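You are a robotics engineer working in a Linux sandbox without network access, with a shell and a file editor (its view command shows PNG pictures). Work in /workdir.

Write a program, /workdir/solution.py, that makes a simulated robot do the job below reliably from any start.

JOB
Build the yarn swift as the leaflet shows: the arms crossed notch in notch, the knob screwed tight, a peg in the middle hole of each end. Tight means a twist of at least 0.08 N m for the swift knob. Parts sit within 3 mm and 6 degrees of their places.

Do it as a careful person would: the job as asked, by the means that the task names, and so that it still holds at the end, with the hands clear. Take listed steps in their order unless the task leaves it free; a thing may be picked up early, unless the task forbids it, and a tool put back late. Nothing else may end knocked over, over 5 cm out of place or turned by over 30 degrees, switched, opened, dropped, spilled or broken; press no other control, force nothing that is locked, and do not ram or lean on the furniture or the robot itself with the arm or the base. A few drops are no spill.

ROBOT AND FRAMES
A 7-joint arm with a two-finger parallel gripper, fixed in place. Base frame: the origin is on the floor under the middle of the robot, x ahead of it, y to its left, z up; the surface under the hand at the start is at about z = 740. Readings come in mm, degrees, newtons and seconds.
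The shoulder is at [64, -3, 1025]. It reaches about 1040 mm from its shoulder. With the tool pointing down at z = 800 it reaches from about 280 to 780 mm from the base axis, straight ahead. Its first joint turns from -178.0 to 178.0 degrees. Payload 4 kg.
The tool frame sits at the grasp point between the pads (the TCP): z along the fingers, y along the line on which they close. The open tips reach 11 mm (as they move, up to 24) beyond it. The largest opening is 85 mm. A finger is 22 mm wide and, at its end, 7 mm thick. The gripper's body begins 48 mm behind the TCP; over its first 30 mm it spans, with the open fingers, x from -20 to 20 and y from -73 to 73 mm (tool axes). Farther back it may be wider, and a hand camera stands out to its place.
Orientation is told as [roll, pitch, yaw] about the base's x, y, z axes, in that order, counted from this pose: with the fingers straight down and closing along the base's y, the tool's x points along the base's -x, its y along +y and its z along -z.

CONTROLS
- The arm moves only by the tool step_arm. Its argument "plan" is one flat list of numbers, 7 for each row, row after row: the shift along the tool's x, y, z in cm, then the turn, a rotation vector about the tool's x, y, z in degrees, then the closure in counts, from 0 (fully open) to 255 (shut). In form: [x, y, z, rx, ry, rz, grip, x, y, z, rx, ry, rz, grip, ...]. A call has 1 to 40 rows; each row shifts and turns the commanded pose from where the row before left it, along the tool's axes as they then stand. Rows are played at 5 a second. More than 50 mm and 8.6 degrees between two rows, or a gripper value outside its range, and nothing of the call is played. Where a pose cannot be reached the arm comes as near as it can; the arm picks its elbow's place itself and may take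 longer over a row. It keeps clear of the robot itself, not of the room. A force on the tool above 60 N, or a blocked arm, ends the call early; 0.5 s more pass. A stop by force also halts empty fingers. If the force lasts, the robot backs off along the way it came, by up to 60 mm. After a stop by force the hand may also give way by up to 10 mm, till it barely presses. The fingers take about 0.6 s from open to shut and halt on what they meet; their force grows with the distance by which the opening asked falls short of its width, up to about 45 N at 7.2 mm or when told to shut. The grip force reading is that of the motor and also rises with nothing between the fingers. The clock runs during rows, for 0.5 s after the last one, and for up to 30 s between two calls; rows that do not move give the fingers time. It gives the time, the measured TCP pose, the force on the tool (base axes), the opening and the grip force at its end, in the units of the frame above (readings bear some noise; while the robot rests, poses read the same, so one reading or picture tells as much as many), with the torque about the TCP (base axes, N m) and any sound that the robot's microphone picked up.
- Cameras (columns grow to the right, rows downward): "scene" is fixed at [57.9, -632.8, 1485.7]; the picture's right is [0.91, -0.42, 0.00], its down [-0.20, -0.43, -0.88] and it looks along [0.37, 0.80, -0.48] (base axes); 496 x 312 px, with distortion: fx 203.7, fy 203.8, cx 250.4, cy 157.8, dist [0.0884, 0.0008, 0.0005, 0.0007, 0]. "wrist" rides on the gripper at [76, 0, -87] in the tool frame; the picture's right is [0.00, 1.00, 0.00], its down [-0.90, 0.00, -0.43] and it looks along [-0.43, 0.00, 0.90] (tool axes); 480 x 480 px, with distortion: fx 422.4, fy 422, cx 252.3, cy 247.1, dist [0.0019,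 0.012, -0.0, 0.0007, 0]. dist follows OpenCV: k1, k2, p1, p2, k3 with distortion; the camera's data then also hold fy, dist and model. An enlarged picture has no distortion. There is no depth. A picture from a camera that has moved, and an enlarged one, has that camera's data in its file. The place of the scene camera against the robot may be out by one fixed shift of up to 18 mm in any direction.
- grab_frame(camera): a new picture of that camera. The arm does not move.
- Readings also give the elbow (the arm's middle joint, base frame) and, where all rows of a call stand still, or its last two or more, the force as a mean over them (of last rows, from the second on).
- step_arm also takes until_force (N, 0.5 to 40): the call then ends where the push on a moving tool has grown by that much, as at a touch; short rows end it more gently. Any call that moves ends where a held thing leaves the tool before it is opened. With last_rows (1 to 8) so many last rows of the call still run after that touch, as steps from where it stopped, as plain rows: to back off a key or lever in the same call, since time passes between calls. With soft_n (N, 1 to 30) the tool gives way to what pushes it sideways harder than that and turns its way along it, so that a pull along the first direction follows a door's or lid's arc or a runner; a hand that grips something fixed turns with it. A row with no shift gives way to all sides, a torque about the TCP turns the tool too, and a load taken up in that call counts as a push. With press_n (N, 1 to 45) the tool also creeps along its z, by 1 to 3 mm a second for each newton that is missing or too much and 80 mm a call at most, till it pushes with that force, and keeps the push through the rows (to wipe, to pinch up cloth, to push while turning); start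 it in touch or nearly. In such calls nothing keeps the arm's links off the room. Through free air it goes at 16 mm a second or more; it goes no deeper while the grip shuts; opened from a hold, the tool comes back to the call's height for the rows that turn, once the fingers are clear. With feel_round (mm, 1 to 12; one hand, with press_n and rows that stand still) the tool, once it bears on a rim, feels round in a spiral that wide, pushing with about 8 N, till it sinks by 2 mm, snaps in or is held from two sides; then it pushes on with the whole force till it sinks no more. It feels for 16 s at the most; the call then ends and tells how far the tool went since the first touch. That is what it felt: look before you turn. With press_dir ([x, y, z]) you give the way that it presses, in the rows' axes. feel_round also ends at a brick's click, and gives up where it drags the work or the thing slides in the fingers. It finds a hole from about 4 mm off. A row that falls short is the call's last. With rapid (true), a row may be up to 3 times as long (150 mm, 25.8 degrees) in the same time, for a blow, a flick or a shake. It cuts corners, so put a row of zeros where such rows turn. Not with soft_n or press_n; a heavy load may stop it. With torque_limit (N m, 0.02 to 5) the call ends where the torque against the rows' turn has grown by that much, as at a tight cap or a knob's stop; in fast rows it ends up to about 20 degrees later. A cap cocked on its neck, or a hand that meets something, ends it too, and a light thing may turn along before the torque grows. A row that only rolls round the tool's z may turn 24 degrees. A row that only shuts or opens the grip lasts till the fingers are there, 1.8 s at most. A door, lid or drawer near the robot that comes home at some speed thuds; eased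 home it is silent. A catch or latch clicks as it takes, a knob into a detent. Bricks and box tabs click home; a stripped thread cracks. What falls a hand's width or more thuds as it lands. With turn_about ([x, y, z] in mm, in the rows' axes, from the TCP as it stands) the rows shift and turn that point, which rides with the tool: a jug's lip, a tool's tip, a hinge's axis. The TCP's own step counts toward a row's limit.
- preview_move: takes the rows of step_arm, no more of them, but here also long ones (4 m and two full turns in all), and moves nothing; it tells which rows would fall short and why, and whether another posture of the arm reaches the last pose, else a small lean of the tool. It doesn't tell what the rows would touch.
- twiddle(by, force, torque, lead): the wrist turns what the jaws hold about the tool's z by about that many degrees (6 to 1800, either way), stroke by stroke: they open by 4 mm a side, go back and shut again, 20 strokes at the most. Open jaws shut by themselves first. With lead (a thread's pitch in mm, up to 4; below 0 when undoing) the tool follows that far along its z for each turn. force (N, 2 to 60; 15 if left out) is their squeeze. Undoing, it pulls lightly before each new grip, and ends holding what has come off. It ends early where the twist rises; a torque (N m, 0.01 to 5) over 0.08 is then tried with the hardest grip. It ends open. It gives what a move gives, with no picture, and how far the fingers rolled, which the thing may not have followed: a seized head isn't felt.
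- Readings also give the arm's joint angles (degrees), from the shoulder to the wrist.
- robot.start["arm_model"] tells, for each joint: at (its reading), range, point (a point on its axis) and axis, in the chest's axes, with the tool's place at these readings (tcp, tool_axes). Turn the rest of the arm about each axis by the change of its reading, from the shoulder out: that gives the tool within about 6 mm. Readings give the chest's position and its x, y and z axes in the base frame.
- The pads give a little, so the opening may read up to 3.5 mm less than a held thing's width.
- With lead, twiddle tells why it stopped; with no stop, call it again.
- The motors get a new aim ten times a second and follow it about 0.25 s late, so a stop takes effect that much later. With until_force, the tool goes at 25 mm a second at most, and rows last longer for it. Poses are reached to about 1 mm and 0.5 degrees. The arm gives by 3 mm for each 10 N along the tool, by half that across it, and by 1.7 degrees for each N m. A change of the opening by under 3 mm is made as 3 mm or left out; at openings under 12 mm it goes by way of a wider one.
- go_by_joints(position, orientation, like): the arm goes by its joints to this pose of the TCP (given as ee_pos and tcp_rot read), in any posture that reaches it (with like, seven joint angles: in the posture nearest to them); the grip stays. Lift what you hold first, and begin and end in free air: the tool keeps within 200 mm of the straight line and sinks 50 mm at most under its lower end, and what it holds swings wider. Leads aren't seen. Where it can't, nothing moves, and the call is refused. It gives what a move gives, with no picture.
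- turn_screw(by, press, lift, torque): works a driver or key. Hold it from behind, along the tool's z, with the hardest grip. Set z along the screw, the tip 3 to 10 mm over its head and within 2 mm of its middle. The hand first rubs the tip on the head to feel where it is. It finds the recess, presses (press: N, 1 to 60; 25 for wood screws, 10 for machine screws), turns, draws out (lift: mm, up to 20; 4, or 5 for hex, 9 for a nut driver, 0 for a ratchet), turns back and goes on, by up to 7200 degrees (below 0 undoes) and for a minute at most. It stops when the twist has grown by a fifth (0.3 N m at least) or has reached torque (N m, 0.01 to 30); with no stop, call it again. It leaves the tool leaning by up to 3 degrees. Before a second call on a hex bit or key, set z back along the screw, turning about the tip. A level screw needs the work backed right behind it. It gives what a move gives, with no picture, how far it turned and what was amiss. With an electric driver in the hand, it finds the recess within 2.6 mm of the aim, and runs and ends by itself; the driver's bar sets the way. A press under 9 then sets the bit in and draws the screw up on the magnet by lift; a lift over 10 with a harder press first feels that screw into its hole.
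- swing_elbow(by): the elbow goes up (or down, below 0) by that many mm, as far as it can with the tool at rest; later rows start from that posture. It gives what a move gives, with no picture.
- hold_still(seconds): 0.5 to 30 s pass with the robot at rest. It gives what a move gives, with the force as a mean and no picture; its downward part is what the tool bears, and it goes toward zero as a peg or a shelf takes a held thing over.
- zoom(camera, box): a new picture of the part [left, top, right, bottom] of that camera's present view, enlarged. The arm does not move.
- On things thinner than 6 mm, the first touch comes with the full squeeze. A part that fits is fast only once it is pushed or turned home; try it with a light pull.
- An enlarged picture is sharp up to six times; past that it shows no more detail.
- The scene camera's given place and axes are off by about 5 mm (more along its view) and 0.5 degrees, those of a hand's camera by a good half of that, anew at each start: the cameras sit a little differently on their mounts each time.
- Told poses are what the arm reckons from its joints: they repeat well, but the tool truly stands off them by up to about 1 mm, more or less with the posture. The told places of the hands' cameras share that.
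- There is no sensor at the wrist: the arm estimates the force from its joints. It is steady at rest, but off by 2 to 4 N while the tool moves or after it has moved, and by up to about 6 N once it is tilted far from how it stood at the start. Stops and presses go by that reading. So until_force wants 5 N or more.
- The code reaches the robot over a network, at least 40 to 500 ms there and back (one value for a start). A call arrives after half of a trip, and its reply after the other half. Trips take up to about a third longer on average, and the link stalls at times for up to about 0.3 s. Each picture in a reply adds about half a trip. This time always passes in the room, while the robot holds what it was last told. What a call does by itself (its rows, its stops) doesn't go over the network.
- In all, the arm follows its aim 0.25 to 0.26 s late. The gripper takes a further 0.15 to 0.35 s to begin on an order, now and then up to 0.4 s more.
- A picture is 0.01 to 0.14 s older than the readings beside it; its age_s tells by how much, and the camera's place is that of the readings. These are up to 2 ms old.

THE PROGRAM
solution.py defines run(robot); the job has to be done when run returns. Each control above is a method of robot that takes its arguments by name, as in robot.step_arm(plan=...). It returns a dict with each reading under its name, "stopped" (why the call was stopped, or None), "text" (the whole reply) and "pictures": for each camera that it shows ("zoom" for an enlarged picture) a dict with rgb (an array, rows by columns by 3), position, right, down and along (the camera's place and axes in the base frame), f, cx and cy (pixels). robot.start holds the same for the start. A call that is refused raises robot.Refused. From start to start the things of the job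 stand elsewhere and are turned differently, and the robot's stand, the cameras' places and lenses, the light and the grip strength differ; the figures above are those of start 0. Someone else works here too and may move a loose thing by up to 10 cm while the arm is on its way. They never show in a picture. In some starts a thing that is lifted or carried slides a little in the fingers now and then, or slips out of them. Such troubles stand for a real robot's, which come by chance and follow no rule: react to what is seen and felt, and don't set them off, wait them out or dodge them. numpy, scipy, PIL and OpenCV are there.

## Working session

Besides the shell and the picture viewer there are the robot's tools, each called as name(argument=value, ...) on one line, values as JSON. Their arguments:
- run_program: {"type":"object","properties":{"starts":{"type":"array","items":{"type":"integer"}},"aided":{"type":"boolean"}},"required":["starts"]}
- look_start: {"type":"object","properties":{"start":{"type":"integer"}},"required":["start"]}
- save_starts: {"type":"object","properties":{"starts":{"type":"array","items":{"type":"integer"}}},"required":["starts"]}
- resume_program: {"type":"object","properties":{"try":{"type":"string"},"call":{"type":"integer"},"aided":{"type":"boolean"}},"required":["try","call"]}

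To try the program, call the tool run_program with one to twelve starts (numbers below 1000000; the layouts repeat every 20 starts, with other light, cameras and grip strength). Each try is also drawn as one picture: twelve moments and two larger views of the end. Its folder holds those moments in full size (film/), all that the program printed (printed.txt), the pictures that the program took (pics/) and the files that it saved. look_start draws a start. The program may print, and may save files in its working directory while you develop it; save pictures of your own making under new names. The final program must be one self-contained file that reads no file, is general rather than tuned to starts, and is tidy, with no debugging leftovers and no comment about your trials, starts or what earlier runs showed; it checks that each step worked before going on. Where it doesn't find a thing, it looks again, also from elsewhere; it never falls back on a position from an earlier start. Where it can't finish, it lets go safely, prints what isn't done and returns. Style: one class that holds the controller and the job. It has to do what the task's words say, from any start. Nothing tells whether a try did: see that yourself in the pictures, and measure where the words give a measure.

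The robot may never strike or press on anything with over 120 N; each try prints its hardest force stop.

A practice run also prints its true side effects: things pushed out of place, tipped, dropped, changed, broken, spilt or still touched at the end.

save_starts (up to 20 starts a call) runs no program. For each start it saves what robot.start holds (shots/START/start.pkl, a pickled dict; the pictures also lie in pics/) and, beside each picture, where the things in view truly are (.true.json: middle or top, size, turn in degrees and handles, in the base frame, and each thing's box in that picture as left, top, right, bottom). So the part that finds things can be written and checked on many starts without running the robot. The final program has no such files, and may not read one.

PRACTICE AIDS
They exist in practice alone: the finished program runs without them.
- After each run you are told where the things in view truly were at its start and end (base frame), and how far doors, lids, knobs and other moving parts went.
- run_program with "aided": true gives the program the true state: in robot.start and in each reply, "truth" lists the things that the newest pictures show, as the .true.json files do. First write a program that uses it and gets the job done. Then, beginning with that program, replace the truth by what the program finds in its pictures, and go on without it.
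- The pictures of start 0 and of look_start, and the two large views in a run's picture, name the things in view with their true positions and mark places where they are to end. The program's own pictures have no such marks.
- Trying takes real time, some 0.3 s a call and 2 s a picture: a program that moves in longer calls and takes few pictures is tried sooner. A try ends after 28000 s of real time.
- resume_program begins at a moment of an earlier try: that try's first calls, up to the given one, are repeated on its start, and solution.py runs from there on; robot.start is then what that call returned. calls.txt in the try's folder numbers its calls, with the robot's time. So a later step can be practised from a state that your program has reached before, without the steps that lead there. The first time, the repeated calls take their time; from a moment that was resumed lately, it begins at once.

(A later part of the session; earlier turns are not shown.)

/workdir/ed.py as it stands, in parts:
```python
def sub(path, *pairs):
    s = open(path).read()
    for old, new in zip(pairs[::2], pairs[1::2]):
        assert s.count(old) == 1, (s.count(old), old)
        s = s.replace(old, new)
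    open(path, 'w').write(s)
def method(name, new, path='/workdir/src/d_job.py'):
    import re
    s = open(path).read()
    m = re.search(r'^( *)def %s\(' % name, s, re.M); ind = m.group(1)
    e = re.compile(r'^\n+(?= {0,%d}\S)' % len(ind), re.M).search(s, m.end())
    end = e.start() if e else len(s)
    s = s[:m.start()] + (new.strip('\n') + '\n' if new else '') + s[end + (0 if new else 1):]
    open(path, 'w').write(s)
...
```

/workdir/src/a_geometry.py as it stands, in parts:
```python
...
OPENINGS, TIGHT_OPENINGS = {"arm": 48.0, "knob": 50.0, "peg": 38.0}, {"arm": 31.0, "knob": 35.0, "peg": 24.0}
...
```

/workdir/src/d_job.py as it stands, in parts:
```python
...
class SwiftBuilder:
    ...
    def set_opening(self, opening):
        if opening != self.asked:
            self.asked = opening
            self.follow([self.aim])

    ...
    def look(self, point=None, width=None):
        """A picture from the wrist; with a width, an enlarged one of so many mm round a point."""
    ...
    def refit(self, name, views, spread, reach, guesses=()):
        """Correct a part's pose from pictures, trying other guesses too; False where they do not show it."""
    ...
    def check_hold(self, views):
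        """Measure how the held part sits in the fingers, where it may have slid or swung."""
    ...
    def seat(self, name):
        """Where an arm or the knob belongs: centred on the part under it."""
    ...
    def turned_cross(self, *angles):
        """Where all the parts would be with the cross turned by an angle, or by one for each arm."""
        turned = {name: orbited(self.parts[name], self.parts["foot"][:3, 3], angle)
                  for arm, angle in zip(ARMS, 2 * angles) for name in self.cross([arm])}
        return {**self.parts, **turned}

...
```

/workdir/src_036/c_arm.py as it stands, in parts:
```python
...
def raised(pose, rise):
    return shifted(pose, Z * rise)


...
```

```bash
cd /workdir && sed -n 520,1000p src/d_job.py
```

```text
        for (opening, margin), tool in product(fits, self.grasps(name)):
            if (self.accessible(tool, opening, margin)
                    and self.delivery(name, tool, goals(name, tool), [max(margin, 3)]) is not None):
                gaps = [self.room(raised(tool, rise), opening, name, inv(tool) @ self.parts[name])[0]
                        for rise in (0, 15, 30, 45)]
                if min(gaps) > min(gaps[0], 0) - 3:
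                    return tool, opening
        return None

    def grasp(self, name, goals):
        """Shut the fingers on a part, following it if it is moved meanwhile; False where no grasp will do."""
        self.handled = name
        for _ in range(5):
            plan = self.plan(name, goals)
            if plan is None:
                return False
            tool, opening = plan
            in_hand = inv(tool) @ self.parts[name]
            self.set_opening(opening)
            self.travel(raised(tool, HOVER))
            if self.still_there(name, self.look()):
                goal = self.parts[name] @ inv(in_hand)
                if opening < OPENINGS[kind_of(name)]:
                    self.settle(raised(goal, 32))
                if self.feel_to(raised(goal, 6)) and self.still_there(name, self.look()):
                    self.settle(self.parts[name] @ inv(in_hand), (3,))
                    self.set_opening(0)
                    if self.opening > 12:
                        self.held, self.in_hand = name, inv(self.tool) @ self.parts[name]
                        return True
                    self.set_opening(opening)
                self.rise(tool[2, 3] + HOVER - self.tool[2, 3])
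            self.set_opening(WIDE_OPEN)
            self.find(name)
        raise RuntimeError(f"the {name} could not be gripped")

    def lift(self):
        name, start = self.held, self.aim
        if not self.feel_to(raised(start, 25), limit=10):
            self.move(start, 5)
            self.release()
            raise RuntimeError(f"the {name} is caught")
        self.check_hold([self.look()])

    def release(self, back=0):
        """Open the fingers, a little at first, draw them back and up, and look."""
        name, self.held = self.held, None
        self.set_opening(self.opening + 5)
        self.set_opening(OPENINGS[kind_of(name)])
        if back:
            self.move(self.aim @ pose_of(-back * Z), 8)
        self.rise(HOVER - back)
        return self.look()

    def free_spots(self, name, axes):
        """Poses for a part on the board, in easy reach and clear of the other parts and of the cross to be."""
        kind = kind_of(name)
        spots = product((0, 50, -30), (-115, -145, -170)) if kind == "arm" else product((105, -105, 150, -150), (-70, 75))
        poses = [resting(kind, axes, spot) for spot in place(self.board, [(x, y, 0.3) for x, y in spots])
                 if norm((spot - self.links.shoulder) * FLAT) < self.links.lengths[:2].sum() - 45]
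        return [pose for pose in poses if all(gap_of(kind, pose, *other) > 20 for other in self.others(name))]

    def parkings(self, name, tool):
        """Goals on the board that bring a part the right way up, or as near to it as one grasp can."""
        kind, pose, top = kind_of(name), self.parts[name], self.top_side(name)
        wrong = angle_between(top, Z)
        if kind != "arm":
            axes = (turn(tool[:3, 1] * 90) if kind == "knob" and wrong > 125 else swing(top, Z)) @ pose[:3, :3]
            return [orbited(spot, place(spot, MIDDLES[kind]), angle)
                    for spot in self.free_spots(name, axes) for angle in range(0, 360, 30)]
        # An arm that is not the right way up is set on its edge, leaning so far that it tips on.
        rolls = [0] if wrong < 45 else [68, -68] if wrong > 135 else [np.copysign(50, np.cross(top, Z) @ pose[:3, 0])]
        level = turn(Z * -self.skew(name)) @ levelled(kind, pose, 0)[:3, :3]
        spots = [spot for roll in rolls for spot in self.free_spots(name, level @ turn(X * roll))]
        return [raised(spot, max(0, 2 - self.room(spot @ inv(pose) @ tool, OPENINGS[kind], name)[1])) for spot in spots]

    def put_down(self):
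        """Set the held part down on a free spot of the board."""
        name = self.held
        goal = self.delivery(name, self.tool, self.parkings(name, self.tool))
        if goal is None:
            raise RuntimeError(f"there is no place for the {name}")
        self.travel(raised(goal @ inv(self.in_hand), 35))
        self.check_hold([self.look()])
        goal = onto_axis(self.parts[name], goal) @ inv(self.in_hand)
        if self.feel_to(raised(goal, 3), 3, 6):
            self.settle(goal, again=1)
        view = self.release(30)
        if self.refit(name, [view], (3, 3, 1, 2, 2, 2), 4) and angle_between(self.top_side(name), Z) < 5:
            self.lay(name, [view])
        else:
            self.find(name)

    def park(self, name):
        """Move a part to a free spot; False where no grasp will do."""
        if not self.grasp(name, self.parkings):
            return False
        self.lift()
        self.put_down()
        return True

    def uncover(self, name):
        """Move the loose part, or turn the cross, that keeps the hand from a part."""
        fixed = [name, "foot", *self.cross()] + ["knob"] * self.tight
        for other, pose in list(self.parts.items()):
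            if other not in fixed and gap_of(kind_of(name), self.parts[name], kind_of(other), pose) < 100:
                rest = {key: value for key, value in self.parts.items() if key != other}
                twin = self.supposing(rest)
                if twin.plan(name, twin.parkings) is not None and self.park(other):
                    return
        for angle in (20, -20, 32, -32, 45, -45) if self.cross() else ():
            twin = self.supposing(self.turned_cross(angle))
            if twin.plan(name, twin.parkings) is not None and self.turn_cross(angle):
                return
        raise LookupError(f"the {name} is out of the hand's reach")

    def take(self, name, goals):
        """Grasp a part so that it can be brought to one of its goals, first righting or uncovering it if need be."""
        def workable(_, tool):
            (x, y, z), (least, most) = self.top_side(name) @ tool[:3, :3], WORKING_LEANS[kind_of(name)]
            return goals(tool) if abs(y) < 0.1 and least < np.degrees(np.arctan2(x, -z)) < most else []

        for _ in range(8):
            if self.grasp(name, workable):
                return
            if not self.park(name):
                self.uncover(name)
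        raise RuntimeError(f"the {name} cannot be held as it must")

    def fetch(self, name, goals):
        """Pick a part up, and tell the goal to bring it to."""
        self.take(name, goals)
        self.lift()
        goal = self.delivery(name, self.tool, goals(self.tool))
        if goal is None:
            raise RuntimeError(f"the {name} cannot be brought to its place")
        return goal

    # ------------------------------------------------------------ the swift

    def seat(self, name):
        """Where an arm or the knob belongs: centred on the part under it."""
        if name == "knob":
            return pose_of(self.parts["foot"][:3, 3] * FLAT + Z * (self.floor + KNOB_SEAT))
        if name == "lower arm":
            under, axes = self.parts["foot"], self.board[:3, :3]
        else:
            under = self.parts["lower arm"]
            axes = turn(Z * (heading(under[:3, 0]) + 90)) @ turn(X * 180)
        return pose_of(under[:3, 3] * FLAT + Z * (self.floor + WASHER_TOP + ARM_HEIGHT / 2), axes)

    def seated(self, name):
        if not {name, "foot", "lower arm"} <= self.parts.keys():
            return False
        pose, seat = self.parts[name], self.seat(name)
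        crossed = name != "upper arm" or self.seated("lower arm") and abs(pose[:3, 0] @ seat[:3, 1]) < 0.1
        return norm(pose[:3, 3] - seat[:3, 3]) < 3 and angle_between(pose[:3, 2], seat[:3, 2]) < 6 and crossed

    def skew(self, name):
        """How far an arm is turned from the board's direction."""
        return wrap(2 * (heading(self.parts[name][:3, 0]) - heading(self.board[:3, 0]))) / 2

    def hole(self, arm, end):
        """Where a peg belongs in a middle hole."""
        return pose_of(place(self.parts[arm], X * end * MIDDLE_HOLE) * FLAT
                       + Z * (self.floor + WASHER_TOP + ARM_HEIGHT - PIN_LENGTH))

    def peg_in(self, arm, end):
        """The peg that stands in a middle hole, if there is one."""
        if not self.seated(arm):
            return None
        hole = self.hole(arm, end)
        return next((name for name in PEGS if name in self.parts and norm(self.parts[name][:3, 3] - hole[:3, 3]) < 5
                     and angle_between(self.parts[name][:3, 2], hole[:3, 2]) < 6), None)

    def cross(self, arms=ARMS):
        """The parts that turn round the stud: the arms that are on it, with their pegs."""
        return [name for arm in arms if self.seated(arm) for name in (arm, self.peg_in(arm, 1), self.peg_in(arm, -1))
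                if name]

    def turned_cross(self, *angles):
        """Where all the parts would be with the cross turned by an angle, or by one for each arm."""
        turned = {name: orbited(self.parts[name], self.parts["foot"][:3, 3], angle)
                  for arm, angle in zip(ARMS, 2 * angles) for name in self.cross([arm])}
        return {**self.parts, **turned}

    def track_cross(self, arm, views, reach, turns=(0,)):
        """Follow the turn of the cross by one of its arms. Gives that arm as seen, tipped or not; None if it is not."""
        pose = self.parts[arm]
        found = max((fit(views, "arm", orbited(pose, pose[:3, 3], angle), (1, 1, 0.05, 1.5, 1.5, 3), reach, self.others(arm))
                     for angle in turns), key=lambda found: found.score * (found.amount > 12))
        if found.score < GOOD_FIT or found.amount <= 12:
            return None
        lags = [wrap(4 * (heading(found.pose[:3, 0]) - heading(self.parts.get(name, pose)[:3, 0]))) / 4 for name in ARMS]
        self.parts = self.turned_cross(*[lag - (name != arm) * np.clip(lag, -NOTCH_PLAY, NOTCH_PLAY)
                                         for name, lag in zip(ARMS, lags)])
        return found.pose

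    def turn_cross(self, angle):
        """Lead the cross round between loosely open fingers; False where there is no room for that."""
        before, members, centre = self.parts, self.cross(), self.parts["foot"][:3, 3]
        loose = [(kind_of(name), pose) for name, pose in before.items() if name not in ("foot", *members)
                 and norm((pose[:3, 3] - centre) * FLAT) > 5]
        arms = [name for name in members if name in ARMS]
        stages = [self.supposing(self.turned_cross(share * angle)) for share in np.linspace(0, 1, 7)]
        gaps = [min((gap_of("arm", stage.parts[arm], *other) for arm, other in product(arms, loose)), default=100)
                for stage in stages]
        if min(gaps) < min(gaps[0], 4) - 1:
            return False
        choices = [(arm, pose_of(place(before[arm], 85 * end * X) + 17 * Z, tool_axes(heading(before[arm][:3, 0]) + yaw)))
                   for arm, end, yaw in product(arms, (1, -1), (0, 180))]
        for arm, tool in sorted(choices, key=lambda choice: strain(self.links, choice[1])):
            arc = [orbited(tool, centre, step) for step in np.linspace(0, angle + np.copysign(1.3, angle), 3 + int(abs(angle)))]
            if passable(self.links, arc) and all(stage.accessible(orbited(tool, centre, share * angle), OPENINGS["arm"], 5)
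                                                 for share, stage in zip(np.linspace(0, 1, 7), stages)):
                break
        else:
            return False
        self.set_opening(OPENINGS["arm"])
        self.travel(raised(tool, HOVER))
        if not self.feel_to(tool):
            raise RuntimeError(f"something is in the way beside the {arm}")
        self.set_opening(ARM_WIDTH + 4)
        self.follow([self.aim] + arc, until_force=10)
        self.set_opening(OPENINGS["arm"])
        self.rise(HOVER)
        self.parts = self.turned_cross(angle)
        if self.track_cross(arm, [self.look()], 8, (0, 4, -4)) is None:
            raise RuntimeError("the cross did not turn as it should")
        return True

    # ------------------------------------------------------------ the job

    def make_way(self):
        """Move the knob aside if the cross would cover it."""
        reach = np.abs(place(inv(self.seat("lower arm")), self.parts["knob"][:3, 3])[:2])
        if reach.min() < 55 and reach.max() < ARM_LENGTH / 2 + 50:
            self.park("knob")

    def sight_stud(self):
        """Measure the held part and the stud, with whatever is on it, from just beside it."""
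        view = self.look()
        self.check_hold([view])
        for name in ("foot", *[arm for arm in ARMS if arm != self.held and self.seated(arm)]):
            if not self.refit(name, [view], (1.5, 1.5, 0.02, 0.02, 0.02, 0.01 if name == "foot" else 1), 3):
                raise RuntimeError(f"the {name} is not where it was")

    def fit_arm(self, name):
        """Put an arm on the stud: the lower one along the board, the upper one across it, notch in notch."""
        def goals(_=None):
            return spun(self.seat(name), Z, 180)

        def seating(rise):
            return raised(min(goals(), key=lambda goal: gap_between(goal, chosen)[1]) @ inv(self.in_hand), rise)

        chosen, stud = self.fetch(name, goals), STUD_TOP - WASHER_TOP
        for aside in (0 * X, 0 * X, X, -X, Y, -Y):
            beside = 45 * seating(0)[:3, 1] * FLAT
            self.travel(shifted(seating(stud + 20), beside * np.sign(beside @ (self.tool - seating(0))[:3, 3])))
            self.sight_stud()
            self.travel(seating(stud + 16))
            self.settle(shifted(seating(stud + 2), aside), (5, 2.5))
            if self.feel_to(shifted(seating(ARM_HEIGHT / 2 + 3), aside), 1.5, 6):
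                break
            self.move(seating(stud + 20), 5)
        else:
            raise RuntimeError(f"the {name} does not go on the stud")
        # An arm that catches on the rounded edges of the notch slides home as the fingers open.
        self.feel_to(seating(0.3), 1.5, 6)
        view = self.release()
        guesses = [raised(onto_axis(self.parts[name], self.seat(name)), rise) for rise in (0, ARM_HEIGHT / 2)]
        if not (self.refit(name, [view], (1.5, 1.5, 2, 1, 1, 1.5), 3, guesses) and self.seated(name)):
            raise RuntimeError(f"the {name} does not sit on the stud")
        self.parts[name] = onto_axis(self.parts[name], self.seat(name))
        self.refit(name, [view], (1, 1, 0.02, 0.02, 0.02, 1), 2)
        self.handled = None

    def roll(self, angle, **options):
        return self.follow([self.aim @ pose_of(axes=turn(Z * share * angle))
                            for share in np.linspace(0, 1, 2 + abs(angle) // 12)], **options)

    def start_thread(self):
        """Bring the held knob onto the stud, turn it back and then forward; False where its thread does not take."""
        axes = tool_axes(heading(self.links.shoulder - self.seat("knob")[:3, 3]) + 30)

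        def seating(rise):
            return pose_of(self.seat("knob")[:3, 3] + Z * rise - axes @ self.in_hand[:3, 3], axes)

        stud = STUD_TOP - KNOB_SEAT
        self.travel(shifted(seating(stud + 25), -45 * axes[:, 0]))
        self.sight_stud()
        if angle_between(self.in_hand[:3, 2], -Z) > 2.5 or norm(self.in_hand[:2, 3]) > 1.5:
            return False
        self.travel(seating(stud + 16))
        self.settle(seating(stud + 2), (5, 2.5))
        self.feel_to(seating(stud - 4), 1, 6)
        self.follow([self.aim] * 3, press_n=4)
        self.roll(-120, press_n=4)
        self.roll(280, press_n=4)
        return self.tool[2, 3] < seating(stud - 3.5)[2, 3] or not self.feel_to(raised(self.aim, 25), 2)

    def tighten(self):
        """Screw the knob down till the twist rises, centring the hand on it between the turns."""
        self.held = None
        for _ in range(8):
            left = self.parts["knob"][2, 3] - self.seat("knob")[2, 3]
            angle = float(np.clip(left / THREAD_PITCH * 360 + 180, 360, 720))
            stopped = self.note(self.robot.twiddle(by=angle, force=15, torque=KNOB_TORQUE, lead=THREAD_PITCH))
            self.set_opening(OPENINGS["knob"])
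            if not self.refit("knob", [self.look()], (0.3, 0.3, 3, 0.1, 0.1, 0.01), 3):
                break
            if stopped and "torque" in stopped and self.seated("knob"):
                self.tight = True
                break
            self.settle(pose_of(self.parts["knob"][:3, 3] + Z * KNOB_HEIGHT, tool_axes(tool_angles(self.tool[:3, :3])[0])))
        self.rise(HOVER)
        if not self.tight:
            raise RuntimeError("the knob did not come tight")
        self.handled = None

    def fit_knob(self):
        """Start the knob on the thread, unless it is on it already, and tighten it."""
        def goals(_):
            return spun(onto_axis(self.parts["knob"], self.seat("knob")), Z, 90)

        for _ in range(5):
            offset = (self.parts["knob"] - self.seat("knob"))[:3, 3]
            if norm(offset * FLAT) < 3 and offset[2] < STUD_TOP - KNOB_SEAT - 3:
                self.parts["knob"] = raised(self.seat("knob"), offset[2])
                self.take("knob", goals)
                return self.tighten()
            self.fetch("knob", goals)
            if self.start_thread():
                return self.tighten()
            self.put_down()
        raise RuntimeError("the knob does not go on the stud")

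    def spare_peg(self):
        """A peg that is in no hole yet: one that stands if there is one, and the nearest to the foot."""
        spare = [name for name in PEGS if name not in self.cross()]
        if not self.parts.keys() & spare:
            self.find(spare[0])
        return min(self.parts.keys() & spare, key=lambda name: (
            tilt_of(self.parts[name]) > 18, norm((self.parts[name] - self.parts["foot"])[:2, 3])))

    def sight_hole(self, arm, end, reach, turns=(0,)):
        """Measure the held peg and the mouth of its hole in the same pictures."""
        mouth = place(self.hole(arm, end), Z * PIN_LENGTH)
        views = [self.look(), self.look(mouth, 115)]
        self.check_hold(views)
        seen = self.track_cross(arm, views, reach, turns)
        if seen is None:
            raise RuntimeError(f"the {arm} is not where it was")
        return place(seen, (end * MIDDLE_HOLE, 0, np.copysign(ARM_HEIGHT / 2, seen[2, 2])))

    def insert_peg(self, arm, end, goal):
        """Lower the held peg into its hole, and back it off where it rubs.

        A peg that rubs tips the cross too lightly to be felt, so the hand stops to look after each step.
        """
        def seating(depth):
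            outward = PEG_OUTSET * unit((mouth - self.parts[arm][:3, 3]) * FLAT)
            tip = mouth * FLAT + outward + Z * (goal[2, 3] + PIN_LENGTH - depth)
            return onto_axis(tool @ self.in_hand, pose_of(tip)) @ inv(self.in_hand)

        tool, mouth, stage = goal @ inv(self.in_hand), self.hole(arm, end)[:3, 3], 0
        self.travel(seating(-20))
        mouth = self.sight_hole(arm, end, 8, (0, 3, -3))
        self.move(seating(-9), 5)
        for _ in range(5 * len(PEG_DEPTHS)):
            depth = PEG_DEPTHS[stage]
            self.move(seating(depth), 1)
            seen = self.sight_hole(arm, end, 3, (0, 1.5, -1.5))
            if depth > 0 and seen[2] < mouth[2] - TIP_LIMIT:
                stage -= 2
            elif depth == PEG_DEPTHS[-1]:
                return
            else:
                mouth += (seen - mouth) * (0.6, 0.6, 0.4 * (depth < 0))
                stage += 1
        self.move(seating(-20), 1)
        raise RuntimeError(f"the {self.held} does not go into its hole")

    def fit_peg(self, arm, end):
        """Stand a peg in a middle hole. The camera sees best with the hand across the arm, next best in line with it."""
        def goals(tool):
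            upright = onto_axis(self.parts[name], self.hole(arm, end))
            angle = heading(self.parts[arm][:3, 0]) - heading((upright @ inv(self.parts[name]) @ tool)[:3, 1])
            ways = spun(orbited(upright, upright[:3, 3], angle), Z, 90)
            return ways[::2] if self.delivery(name, tool, ways[::2]) is not None else ways[1::2]

        name = self.spare_peg()
        goal = self.fetch(name, goals)
        self.insert_peg(arm, end, goal)
        view = self.release()
        self.track_cross(arm, [view], 5)
        if not self.refit(name, [view], (2, 2, 1, 2, 2, 0.01), 4) or self.peg_in(arm, end) != name:
            raise RuntimeError(f"the {name} does not stand in its hole")
        self.parts[name], self.handled = self.hole(arm, end), None
        if self.heard_fall:
            raise RuntimeError("something was heard to fall")

    def square_cross(self):
        """Turn the cross back to the board's direction if it has been spun."""
        for _ in range(4):
            skew = self.skew("lower arm")
            if abs(skew) < SKEW_LIMIT or not self.turn_cross(np.clip(-skew, -45, 45)):
                return

    def undone(self):
        """What the job still lacks, by what was last seen."""
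        lacks = [f"the {name} is not on the stud" for name in ARMS if not self.seated(name)]
        if not (self.tight and self.seated("knob")):
            lacks.append("the knob is not tight")
        if self.seated("lower arm") and abs(self.skew("lower arm")) > SKEW_LIMIT + 1:
            lacks.append("the cross stands askew")
        empty = sum(not self.peg_in(*hole) for hole in HOLES)
        return lacks + [f"no peg stands in {empty} of the middle holes"] * (empty > 0)

    def build(self):
        """Take the leaflet's steps in their order, leaving out those that are done."""
        if not self.surveyed:
            self.survey()
        for name in ("foot", *ARMS, "knob"):
            if name not in self.parts:
                self.find(name)
        if not self.seated("lower arm"):
            self.make_way()
        for name in ARMS:
            if not self.seated(name):
                self.fit_arm(name)
        if not (self.tight and self.seated("knob")):
            self.fit_knob()
        self.square_cross()
        # The far hole, which is the hardest to see, comes first; that next to the bench's edge comes last.
        for hole in sorted(HOLES, key=lambda hole: -place(inv(self.board), self.hole(*hole)[:3, 3])[1]):
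            if not self.peg_in(*hole):
                self.fit_peg(*hole)
        self.square_cross()
        self.look_round()

    def let_go(self):
        """Set down whatever is held, and rise clear with the hand open."""
        try:
            if self.held:
                self.put_down()
        except (RuntimeError, LookupError):
            if self.held:
                self.feel_to(raised(self.tool, -self.room(self.tool, self.opening, self.held, self.in_hand)[1]))
        self.held = None
        self.set_opening(max(self.opening, OPENINGS["peg"]))
        self.unwind()
        self.set_opening(WIDE_OPEN)

    def run(self):
        self.unwind()
        troubled = False
        for _ in range(12):
            try:
                if troubled:
                    self.let_go()
                    if self.surveyed:
                        self.look_round()
                troubled = False
                self.build()
                if not self.undone():
                    break
            except (RuntimeError, self.robot.Refused) as trouble:
                print(f"Trying again, as {trouble}.")
                troubled = True
            except LookupError as trouble:
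                print(f"Giving up, as {trouble}.")
                break
        self.let_go()
        lacks = self.undone()
        print("Not done: " + "; ".join(lacks) + "." if lacks else "The swift is built.")


def run(robot):
    SwiftBuilder(robot).run()
```

```bash
cd /workdir && cat dev.py | head -80 && cat h_none.py && cat build.sh && cat ed.py && ls runs | tail -15 && df -h . | tail -1
```

```text
import pickle,glob,sys,time
exec(open('src/a_geometry.py').read()+open('src/b_vision.py').read())
np.set_printoptions(precision=2,suppress=True,linewidth=200)
X0=np.array([1.84,-0.1,-2.19,-0.41,0.06,0.27])
def load(run,mount=None):
    V=[]
    for p in pickle.load(open('runs/%s/log.pkl'%run,'rb')):
        if mount is None: mount=told_mount(p,pose_of(p['p'],p['R']))
        v=make_view(p,pose_of(p['p'],p['R']),p['w'],mount); v.truth=p['truth']; v.mount=mount; V.append(v)
    return V
def tpose(t):
    c=np.array(t['centre']); R=turn(Z*t['yaw'])
    if 'arm' in t['name']: return 'arm',pose_of(c,R@turn(X*180*(t['tilt']>90)))
    k=t['name'].split()[1]; return k,pose_of(c-Z*PROFILES[k][-1,1]/2,R)
def things(v): return [tpose(t) for t in v.truth if t['name'].startswith('swift')]
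def draw(v,items,s=2,hand=False,crop=None,others=()):
    im=cv2.resize(np.uint8(v.rgb)[:,:,::-1],None,fx=s,fy=s,interpolation=cv2.INTER_CUBIC)
    for k,P in items:
        e=outline(k,place(inv(P),v.camera[:3,3])); pts=place(P,e[:,:3]); h=hidden(v,pts,others)
        for q,hh in zip(project(v,pts),h): cv2.circle(im,tuple(np.int32(np.round(((q+.5)*s-.5)*8))),8,(255,0,255) if hh else (0,255,0),-1,cv2.LINE_AA,3)
    if hand:
        for b in v.hand[:8]:
            q=project(v,place(v.tool,box_corners([b]))); cv2.polylines(im,[cv2.convexHull(np.int32(q*s))],True,(0,255,255),1)
    if crop is not None:
        c=np.int32(project(v,crop[0])*s); r=crop[1]; im=cv2.copyMakeBorder(im,r,r,r,r,0)[c[1]:c[1]+2*r,c[0]:c[0]+2*r]
    return im
def sheet(ims,cols,f='v/t1.png'):
    h=max(i.shape[0] for i in ims);w=max(i.shape[1] for i in ims); ims=[cv2.copyMakeBorder(i,0,h-i.shape[0],0,w-i.shape[1],0) for i in ims]
    while len(ims)%cols: ims.append(ims[0]*0)
    cv2.imwrite(f,np.vstack([np.hstack(ims[k:k+cols]) for k in range(0,len(ims),cols)]))
def loadv(run):
    d=pickle.load(open(glob.glob('runs/%s*/views.pkl'%run)[0],'rb')); V=[]
    for p in d['views']:
        v=make_view(dict(p['picture'],rgb=cv2.imdecode(p['picture']['rgb'],1)),p['tool'],p['opening'],p['mount']); v.__dict__.update({k:p[k] for k in p if k not in('picture','tool')}); V.append(v)
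    return V
def show(v,s=1.3,**k):
    items=[(kind_of(n),p) for n,p in v.parts.items()]
    im=draw(v,[],s=s)
    for n,(kk,P) in enumerate(items):
        e=outline(kk,place(inv(P),v.camera[:3,3])); pts=place(P,e[:,:3]); h=hidden(v,pts,items[:n]+items[n+1:])
        for q in project(v,pts)[~h]: cv2.circle(im,tuple(np.int32(np.round(((q+.5)*s-.5)*8))),7,(0,255,0),-1,cv2.LINE_AA,3)
    return im
LIMIT = 1600
#!/bin/bash
# build.sh [final] | build.sh [hookfile]
cd /workdir
if [ "$1" = final ]; then cat src/[a-d]_*.py > solution.py; else cat src/[a-d]_*.py $1 debug.py > solution.py; fi
python -m pyflakes solution.py 2>/dev/null | head; python -c "import solution"
def sub(path, *pairs):
    s = open(path).read()
    for old, new in zip(pairs[::2], pairs[1::2]):
        assert s.count(old) == 1, (s.count(old), old)
        s = s.replace(old, new)
    open(path, 'w').write(s)
def method(name, new, path='/workdir/src/d_job.py'):
    import re
    s = open(path).read()
    m = re.search(r'^( *)def %s\(' % name, s, re.M); ind = m.group(1)
    e = re.compile(r'^\n+(?= {0,%d}\S)' % len(ind), re.M).search(s, m.end())
    end = e.start() if e else len(s)
    s = s[:m.start()] + (new.strip('\n') + '\n' if new else '') + s[end + (0 if new else 1):]
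    open(path, 'w').write(s)
J = '/workdir/src/d_job.py'
032_start2
033_start2
034_start2
035_start2
036_start2
036_start3
036_start6
036_start8
037_start8
038_start1
038_start10
038_start3
038_start4
038_start8
038_start9
/dev/vda        252G  3.2G   78G   4% /
```

```bash
cd /workdir && cat src/b_vision.py src/c_arm.py
```

```text
# ---------------------------------------------------------------- pictures

def told_mount(picture, tool):
    """The camera's pose in the tool frame, as the robot tells it."""
    left, _, right = np.linalg.svd(np.array([picture["right"], picture["down"], picture["along"]]).T)
    return inv(tool) @ pose_of(picture["position"], left @ right)


def make_view(picture, tool, opening, mount):
    return SimpleNamespace(rgb=np.float32(picture["rgb"]), tool=tool, camera=tool @ mount, hand=hand_boxes(opening),
                           focal=np.array([picture["f"], picture.get("fy", picture["f"])]),
                           centre=np.array([picture["cx"], picture["cy"]]), dist=picture.get("dist", np.zeros(5)))


def project(view, points, camera=None):
    local = place(inv(view.camera if camera is None else camera), points)
    x, y = np.moveaxis(np.clip(local[..., :2] / np.maximum(local[..., 2:], 1), -2, 2), -1, 0)
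    k1, k2, p1, p2, k3 = view.dist
    r2 = x * x + y * y
    bulge = 1 + r2 * (k1 + r2 * (k2 + r2 * k3))
    return view.centre + view.focal * np.stack([x * bulge + 2 * p1 * x * y + p2 * (r2 + 2 * x * x),
                                                y * bulge + 2 * p2 * x * y + p1 * (r2 + 2 * y * y)], axis=-1)


def sample(image, pixels):
    return cv2.remap(image, np.float32(pixels), None, cv2.INTER_CUBIC, borderMode=cv2.BORDER_REPLICATE)


def in_picture(view, pixels, margin):
    return ((pixels >= margin) & (pixels <= np.array(view.rgb.shape[1::-1]) - 1 - margin)).all(axis=-1)


def box_round(view, point, width):
    """The square part of a picture that shows so many mm round a point."""
    size = np.array(view.rgb.shape[1::-1])
    half = np.clip(view.focal[0] * width / 2 / norm(point - view.camera[:3, 3]), size.min() / 12, size.min() / 2.5)
    middle = np.clip(project(view, point), half, size - half)
    return np.int32(np.r_[middle - half, middle + half]).tolist()


def behind_boxes(view, points, pose, boxes):
    """Which lines of sight to these points pass through one of the boxes."""
    eye, ends = place(inv(pose), view.camera[:3, 3]), place(inv(pose), points)
    ways = (ends - eye)[:, None]
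    with np.errstate(divide="ignore", invalid="ignore"):
        first, second = (boxes[:, 0] - eye) / ways, (boxes[:, 1] - eye) / ways
    enter, leave = np.minimum(first, second).max(axis=-1), np.maximum(first, second).min(axis=-1)
    return ((enter < leave) & (enter > 0.05) & (enter < 1)).any(axis=1)


def hidden(view, points, others=()):
    """Which points lie behind the hand or behind other parts, given as (kind, pose)."""
    behind = behind_boxes(view, points, view.tool, view.hand)
    for kind, pose in others:
        if kind == "arm":
            behind |= behind_boxes(view, points, pose, ARM_BOXES + [[-1], [1]] * FLAT)
            continue
        eye, ends = place(inv(pose), view.camera[:3, 3]), place(inv(pose), points)
        ways = unit(eye - ends)
        nearest = ((Z * PROFILES[kind][-1, 1] / 2 - ends) * ways).sum(axis=1)
        lengths = np.maximum(nearest[:, None] + np.linspace(-1, 1, 25) * PROFILES[kind].max() * 0.6, 3)
        behind |= distance(kind, ends[:, None] + ways[:, None] * lengths[..., None]).min(axis=1) < 1
    return behind


# ---------------------------------------------------------------- fitting outlines

def match_edges(view, kind, pose, reach, others=()):
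    """Search across the part's expected outline, up to reach mm to each side, for its edges in the picture."""
    edges = outline(kind, place(inv(pose), view.camera[:3, 3]))
    points = place(pose, edges[:, :3])
    pixels = project(view, points)
    seen = in_picture(view, pixels, 4) & ~hidden(view, points, others)
    if seen.sum() < 6:
        return None
    edges, points, pixels = edges[seen], points[seen], pixels[seen]
    along = unit(project(view, points + 0.1 * edges[:, 3:6] @ pose[:3, :3].T) - pixels)
    across = along[:, ::-1] * [1, -1]
    outward = project(view, points + 0.1 * edges[:, 6:9] @ pose[:3, :3].T) - pixels
    across *= np.where((outward * across).sum(axis=1, keepdims=True) < 0, -1, 1)
    scale = view.focal[0] / norm(points - view.camera[:3, 3], axis=1)
    span = max(2.5, reach * np.median(scale))
    blur = max(0.9, span / 7)
    offsets = np.arange(-round((span + 3 * blur) / blur * 2), round((span + 3 * blur) / blur * 2) + 1) * blur / 2
    line = pixels[:, None] + offsets[:, None] * across[:, None]
    colours = np.mean([sample(view.rgb, line + side * along[:, None]) for side in (-1.2, 0, 1.2)], axis=0)
    # Blur spreads bright over dark, except in linear light; so steps in brightness are placed there.
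    gamma = 1 + 1.2 * edges[:, 10, None, None]
    colours = (np.maximum(colours, 0) + 15) ** gamma
    step = -7 * gaussian_filter1d(colours, 2, axis=1, order=1) / colours.mean(axis=1, keepdims=True) / gamma
    strength = (edges[:, 9:10] * (step @ TINTS[kind]) + edges[:, 10:11] * step.mean(axis=2)
                + edges[:, 11:12] * norm(step, axis=2) / np.sqrt(3))
    middle, low, high = strength[:, 1:-1], strength[:, :-2], strength[:, 2:]
    peaks = np.where((middle >= low) & (middle > high), middle, 0) * np.maximum(
        0, 1 - (offsets[1:-1] / (1.3 * span)) ** 2)
    pick = np.arange(len(peaks)), peaks.argmax(axis=1)
    fraction = (high - low)[pick] / np.maximum(2 * (2 * middle - low - high)[pick], 1e-6)
    offset = offsets[1:-1][pick[1]] + np.clip(fraction, -1, 1) * blur / 2
    return SimpleNamespace(view=view, local=edges[:, :3], found=pixels + offset[:, None] * across, across=across,
                           scale=scale, weight=edges[:, 12], clarity=np.clip((peaks[pick] - 0.03) / 0.12, 0, 1))


def misfit(match, pose, camera=None):
    """How far, in mm, the matched edges lie from those of the part in this pose."""
    error = project(match.view, place(pose, match.local), camera) - match.found
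    return (error * match.across).sum(axis=1) / match.scale


def fit(views, kind, guess, spread, reach, others=(), frame=None):
    """Fit a part to pictures. The spread is that of the guess: shifts and turns in a frame, by default at the part.

    Gives the pose, the share of the outline in view that the pictures bear out, and the amount in view.
    """
    frame, pose, lever = pose_of(guess[:3, 3]) if frame is None else frame, guess, np.eye(6)
    lever[:3, 3:] = np.radians(np.cross(np.eye(3), frame[:3, 3] - guess[:3, 3])).T
    prior = np.kron(np.eye(2), frame[:3, :3].T) @ lever / np.array(spread, float)[:, None]
    reaches = [reach * 0.6 ** k for k in range(8) if reach * 0.6 ** k > 1.0] + [1.0, 0.8]
    for reach in reaches:
        matches = [match for match in (match_edges(view, kind, pose, reach, others) for view in views) if match]
        if not matches:
            return SimpleNamespace(pose=guess, score=0.0, amount=0.0, matches=[])
        errors = np.concatenate([misfit(match, pose) for match in matches])
        slopes = np.array([np.concatenate([misfit(match, nudged(pose, 0.05 * step)) for match in matches]) - errors
                           for step in np.eye(6)]).T / 0.05
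        pixel = np.concatenate([1 / match.scale for match in matches])
        weight = np.concatenate([match.weight for match in matches])
        clarity = np.concatenate([match.clarity for match in matches])
        noise = np.maximum(0.25 * reach, 0.6 * pixel)
        step, offset = np.zeros(6), difference(pose, guess)
        for softness in (3, 2, 1.4, 1, 1, 1):
            trust = weight * clarity / (1 + ((errors + slopes @ step) / (softness * noise)) ** 2) ** 2 / (2 * noise) ** 2
            step = -np.linalg.solve(slopes.T @ (trust[:, None] * slopes) + prior.T @ prior,
                                    slopes.T @ (trust * errors) + prior.T @ prior @ offset)
        pose = nudged(pose, step)
    agreement = clarity * np.exp(-((errors + slopes @ step) / np.maximum(0.6, 1.6 * pixel)) ** 2)
    return SimpleNamespace(pose=pose, score=weight @ agreement / weight.sum(), amount=weight.sum(), matches=matches)


def calibrate(sightings, mount, floor):
    """The camera's pose in the tool frame and the height of the board, from level parts seen in several turns of the hand.

    Each sighting is (number of the part, its pose, matched edges).
    """
    numbers = sorted({number for number, _, _ in sightings})
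    poses = {number: pose for number, pose, _ in sightings}

    def errors(values):
        moved = {number: nudged(poses[number], [x, y, values[6], 0, 0, spin])
                 for number, (x, y, spin) in zip(numbers, values[7:].reshape(-1, 3))}
        misfits = [misfit(match, moved[number], match.view.tool @ nudged(mount, values[:6]))
                   * np.sqrt(match.weight) * match.clarity for number, _, match in sightings]
        return np.concatenate(misfits)

    def residuals(values):
        soft = 0.3 * np.arcsinh(errors(values) / 0.3)
        level = floor + values[6] - TABLE - BOARD_THICKNESS
        return np.r_[soft, values[:3] / 3, values[3:6] / 0.4, level / 1.0, values[7:] / 30]

    values = least_squares(residuals, np.zeros(7 + 3 * len(numbers)), max_nfev=20).x
    return nudged(mount, values[:6]), floor + values[6]


# ---------------------------------------------------------------- searching whole pictures

def overhead(view, centre, size, step, angle=0.0, others=()):
    """The picture as a map of the level plane through centre: log colours, where they are seen, and the places."""
    ticks = np.arange(-size / 2, size / 2, step)
    grid = centre + ticks[None, :, None] * direction(angle) + ticks[:, None, None] * direction(angle + 90)
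    pixels = project(view, grid)
    coarse = grid[::4, ::4]
    covered = hidden(view, coarse.reshape(-1, 3), others).reshape(coarse.shape[:2])
    covered = cv2.resize(cv2.dilate(np.uint8(covered), np.ones((3, 3))), grid.shape[:2], interpolation=cv2.INTER_NEAREST)
    colours = np.log(np.maximum(sample(cv2.GaussianBlur(view.rgb, (0, 0), 0.7), pixels), 0) + 15)
    return colours, np.float32(in_picture(view, pixels, 2) & (covered == 0)), grid


def local_mean(field, seen, mask):
    """The mean of the seen part of a field under a mask, at each place; nan where too little is seen."""
    kernel = np.float32(mask / mask.sum())
    share = cv2.filter2D(seen, -1, kernel, borderType=cv2.BORDER_CONSTANT)
    total = cv2.filter2D(np.float32(field * seen), -1, kernel, borderType=cv2.BORDER_CONSTANT)
    return np.where(share > 0.6, total / np.maximum(share, 0.6), np.nan)


def peaks(scores, least, count, apart):
    """The highest places of a map, at least so many cells apart, as indices."""
    scores, found = np.nan_to_num(scores, nan=-1.0), []
    while len(found) < count and scores.max() >= least:
        row, column = np.unravel_index(scores.argmax(), scores.shape)
        found.append((row, column))
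        scores[max(0, row - apart):row + apart + 1, max(0, column - apart):column + apart + 1] = -1
    return found


def gaze_point(view, height):
    origin, along = view.camera[:3, 3], view.camera[:3, 2]
    return origin + along * (height - origin[2]) / along[2]


def field_of(view, height):
    """The middle and width of what a picture shows of a level plane."""
    centre = gaze_point(view, height)
    return centre, 1.5 * norm(centre - view.camera[:3, 3])


def find_blobs(view, kind, height, radius, least, others=()):
    """Middles of round patches of a part's colour."""
    step = radius / 10
    colours, seen, grid = overhead(view, *field_of(view, height), step, others=others)
    field = colours @ TINTS[kind]
    ranges = np.hypot(*np.mgrid[-16:17, -16:17])
    scores = local_mean(field, seen, ranges < 9) - local_mean(field, seen, (ranges > 12) & (ranges < 16))
    return [grid[peak] for peak in peaks(scores, least, 3, 20)]


def find_bars(view, kind, height, length, width, least, others=()):
    """Middles and headings of straight bars of a part's colour, the clearest first."""
    step = width / 8
    colours, seen, grid = overhead(view, *field_of(view, height), step, others=others)
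    layers = np.float32(np.dstack([np.clip(colours @ TINTS[kind] - np.median((colours @ TINTS[kind])[seen > 0]),
                                           -0.1, 0.5) * seen, seen]))
    cells, size = round(length / step), len(grid)
    found = []
    for angle in np.arange(0, 180, np.degrees(0.5 * width / length)):
        warp = cv2.getRotationMatrix2D((size / 2, size / 2), angle, 1)
        turned = cv2.warpAffine(layers, warp, (size, size))

        def mean(long, wide, down=0, right=0):
            sums = np.roll(cv2.blur(turned, (long, wide), borderType=cv2.BORDER_CONSTANT), (down, right), (0, 1))
            return np.where(sums[..., 1] > 0.5, sums[..., 0] / np.maximum(sums[..., 1], 0.5), np.nan)

        ends = np.fmax(mean(5, 7, right=cells // 2 + 4), mean(5, 7, right=-cells // 2 - 4))
        scores = mean(cells, 7) - np.fmax(mean(cells, 3, 7), mean(cells, 3, -7)) - 0.15 * np.nan_to_num(ends)
        for row, column in peaks(scores, least, 5, 8):
            x, y = cv2.invertAffineTransform(warp) @ [column, row, 1]
            found.append((scores[row, column], grid[0, 0] + step * np.array([x, y, 0]), angle))
    bars = []
    for _, middle, angle in sorted(found, key=lambda bar: -bar[0]):
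        if all(abs((middle - other) @ direction(way + 90)) > width or abs((middle - other) @ direction(way)) > length
               or abs(wrap(2 * (angle - way))) > 40 for other, way in bars):
            bars.append((middle, angle))
    return bars[:4]


def find_heads(views, centre, size):
    """Places where the round heads of standing pegs show in all the views; centre is at the height of their tops."""
    step = 0.6
    rows, columns = np.mgrid[-20:21, -20:21] * step
    doubled = 2 * np.arctan2(rows, columns)
    scores = []
    for view, (radius, depth) in product(views, ((6, 0), (9, 4))):
        colours, seen, grid = overhead(view, centre - Z * depth, size, step)
        gx, gy = (cv2.Sobel(cv2.GaussianBlur(colours, (0, 0), 1), -1, *order, scale=1 / 8) for order in ((1, 0), (0, 1)))
        limit = seen / ((gx * gx + gy * gy).sum(axis=2) + 0.03 ** 2)
        band = np.exp(-((np.hypot(rows, columns) - radius) / 0.8) ** 2)
        scores.append(sum(cv2.filter2D(np.float32(field.sum(axis=2) * limit), -1, band * wave / band.sum())
                          for field, wave in ((gx * gx - gy * gy, np.cos(doubled)), (2 * gx * gy, np.sin(doubled)))))
    return [grid[peak] * FLAT + Z * centre[2] for peak in peaks(np.mean(scores, axis=0), 0.15, 6, 30)]


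# ---------------------------------------------------------------- the robot's arm

def links_of(start):
    """The shoulder's place, the lengths of the links, and joint ranges that keep off stretched postures."""
    model = start["arm_model"]
    points = np.array(model["point"] + [model["tcp"]]) + start["chest position"]
    low, high = np.array(model["range"]).T
    low[3], low[5] = 14, 6
    return SimpleNamespace(shoulder=np.r_[points[0, :2], points[1, 2]], low=low, high=high,
                           lengths=norm(points[[3, 5, 7]] - points[[1, 3, 5]], axis=1))


def posture(links, tool):
    """The joint angles, with the elbow straight up, that reach a pose; None where there are none."""
    (upper, fore, hand), along = links.lengths, tool[:3, 2]
    wrist = tool[:3, 3] - hand * along - links.shoulder
    cosine = (wrist @ wrist - upper ** 2 - fore ** 2) / (2 * upper * fore)
    if abs(cosine) > 1:
        return None
    elbow = np.arccos(cosine)
    lift = np.arccos(wrist[2] / norm(wrist)) - np.arctan2(fore * np.sin(elbow), upper + fore * cosine)
    outward = unit(wrist * FLAT)
    forearm, sideways = outward * np.sin(lift + elbow) + Z * np.cos(lift + elbow), np.cross(Z, outward)
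    twist = np.arctan2(-along @ sideways, along @ np.cross(sideways, forearm))
    hinge = sideways * np.cos(twist) + np.cross(sideways, forearm) * np.sin(twist)
    roll = np.arctan2(np.cross(hinge, tool[:3, 1]) @ along, -hinge @ tool[:3, 1])
    joints = np.degrees([np.arctan2(wrist[1], wrist[0]), lift, 0, elbow, twist,
                         np.arccos(np.clip(forearm @ along, -1, 1)), roll])
    return joints if ((joints > links.low) & (joints < links.high)).all() else None


def strain(links, tool):
    """How awkward a pose is for the arm: infinite at or near the limits of its joints."""
    joints = posture(links, tool)
    margin = -1 if joints is None else min((joints - links.low).min(), (links.high - joints).min())
    return np.inf if margin < 8 else 30 / margin + abs(joints[4]) / 60 + abs(joints[6]) / 90


def passable(links, poses):
    """Whether the arm can follow these poses without a jump in any joint."""
    joints = [posture(links, pose) for pose in poses]
    return all(angles is not None for angles in joints) and np.abs(np.diff(joints, axis=0)).max() < 50


def line(start, end, step, long_way=False):
    """Poses along a straight move, at most step mm apart, from the start to the end."""
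    first = tool_angles(start[:3, :3])
    change, shift = wrap(tool_angles(end[:3, :3]) - first), end[:3, 3] - start[:3, 3]
    change[0] -= long_way * np.copysign(360, change[0])
    count = 1 + int(max(norm(shift) / step, np.abs(change).sum() / np.clip(step / 4, 1, 8)))
    return [pose_of(start[:3, 3] + share * shift, tool_axes(*first + share * change))
            for share in np.linspace(0, 1, count + 1)]


def raised(pose, rise):
    return shifted(pose, Z * rise)


def gap_between(pose, other):
    """The distance and the angle between two poses."""
    return norm(difference(pose, other).reshape(2, 3), axis=1)
```

```bash
cd /workdir && cp -r src src_038 && python - <<'E'
from ed import *
method('sight_stud','''
    def sight_stud(self):
        """Measure the held part, the foot, and the arm that is to be crossed, from just beside the stud."""
        view = self.look()
        self.check_hold([view])
        if not self.refit("foot", [view], (1.5, 1.5, 0.02, 0.02, 0.02, 0.01), 3):
            raise RuntimeError("the foot is not where it was")
        if self.held == "upper arm":
            turned = [self.turned_cross(angle)["lower arm"] for angle in (3, -3)]
            if not self.refit("lower arm", [view], (1.5, 1.5, 0.02, 0.02, 0.02, 1), 3, turned):
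                raise RuntimeError("the lower arm is not where it was")
''')
sub(J,'''            self.set_opening(OPENINGS["knob"])
            if not self.refit("knob", [self.look()], (0.3, 0.3, 3, 0.1, 0.1, 0.01), 3):
                break
''','''            self.set_opening(OPENINGS["knob"])
            self.parts["knob"], *guesses = [raised(self.seat("knob"), max(0, left - drop)) for drop in (2, 5, -1)]
            if not self.refit("knob", [self.look()], (0.5, 0.5, 3, 0.1, 0.1, 0.01), 3, guesses):
                break
''')
E
grep -n "twiddle\|knob" runs/038_start3/log.txt | sed -n 1,60p | cut -c1-220
```

```text
114: 117.3   find knob .
116: 123.0    rough knob 1 0.95 0.94 0.75 0.71 [633.03 315.38 748.61] ax [ 2.63 -3.12 57.15] h 0.1
117: 123.0    rough knob 1 0.62 0.54 0.51 0.45 [960.54 217.95 753.49] ax [-41.25 -38.4  -10.35] h 42.9
118: 123.0    confirm knob .
121: 129.7     rough knob 2 0.90 0.75 0.53 0.50 [633.48 314.29 747.33] ax [-1.04  0.09 57.29] h -0.0
122: 129.7     rough knob 2 0.90 0.76 [633.5  314.28 747.33] ax [-1.12  0.15 57.29] h 0.0
123: 129.7     refit knob . . 3
126: 129.7  park knob
127: 129.7   grasp knob .
128: 129.7    plan knob .
239: 244.3  fit_knob
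240: 244.3   take knob .
241: 244.3    grasp knob .
242: 244.3     plan knob .
244: 244.3    park knob
245: 244.3     grasp knob .
246: 244.3      plan knob .
249: 244.3    uncover knob
250: 244.3     plan knob .
257: 261.5    grasp knob .
258: 261.5     plan knob .
261: 266.0     refit knob . . 4
266: 269.5     refit knob . . 4
298: 295.9    refit knob . . 4
300: 295.9    refit knob . . 3
309: 311.8   find knob
311: 315.4    rough knob 1 0.94 0.93 0.72 0.72 [570.84 303.44 747.83] ax [ 0.    0.12 57.3 ] h 0.0
312: 315.4    rough knob 1 0.28 0.28 0.25 [519.43 460.08 822.26] ax [-1.59  1.95 57.24] h 0.0
313: 315.4    rough knob 1 0.96 [570.89 303.37 747.86] ax [-0.13  0.33 57.3 ] h 15.0
314: 315.4    rough knob 1 0.96 0.95 [570.89 303.37 747.87] ax [-0.13  0.33 57.3 ] h 15.0
315: 315.4    confirm knob .
318: 322.0     rough knob 2 0.92 [571.23 303.   748.33] ax [-0.93 -0.29 57.29] h 15.1
319: 322.0     rough knob 2 0.92 0.80 [571.24 303.01 748.31] ax [-0.99 -0.31 57.29] h 15.1
320: 322.0     refit knob . . 3
323: 322.0  fit_knob
324: 322.0   take knob .
325: 322.0    grasp knob .
326: 322.0     plan knob .
329: 327.5     refit knob . . 4
334: 331.1     refit knob . . 4
363: 428.9    refit knob . . 3
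368: 487.9    refit knob . . 3
370: 489.6   !! tighten RuntimeError('the knob did not come tight') 
379: 505.4   find knob
381: 509.6    rough knob 1 0.91 0.90 0.85 [515.61 459.58 807.42] ax [ 0.11 -0.27 57.3 ] h 0.0
382: 509.6    rough knob 1 0.92 [515.67 459.85 808.47] ax [ 0.03 -1.14 57.29] h -99.5
383: 509.6    confirm knob .
386: 515.5     rough knob 2 0.89 [515.67 459.04 810.36] ax [-0.23 -0.66 57.3 ] h -99.5
387: 515.5     rough knob 2 0.92 0.87 [515.7  459.08 809.96] ax [-0.46 -0.91 57.29] h -99.3
389: 515.5  fit_knob
390: 515.5   take knob .
391: 515.5    grasp knob .
392: 515.5     plan knob .
395: 521.0     refit knob . . 4
400: 524.6     refit knob . . 4
407: 564.4    refit knob . . 3
413: 582.1    refit knob . . 3
```

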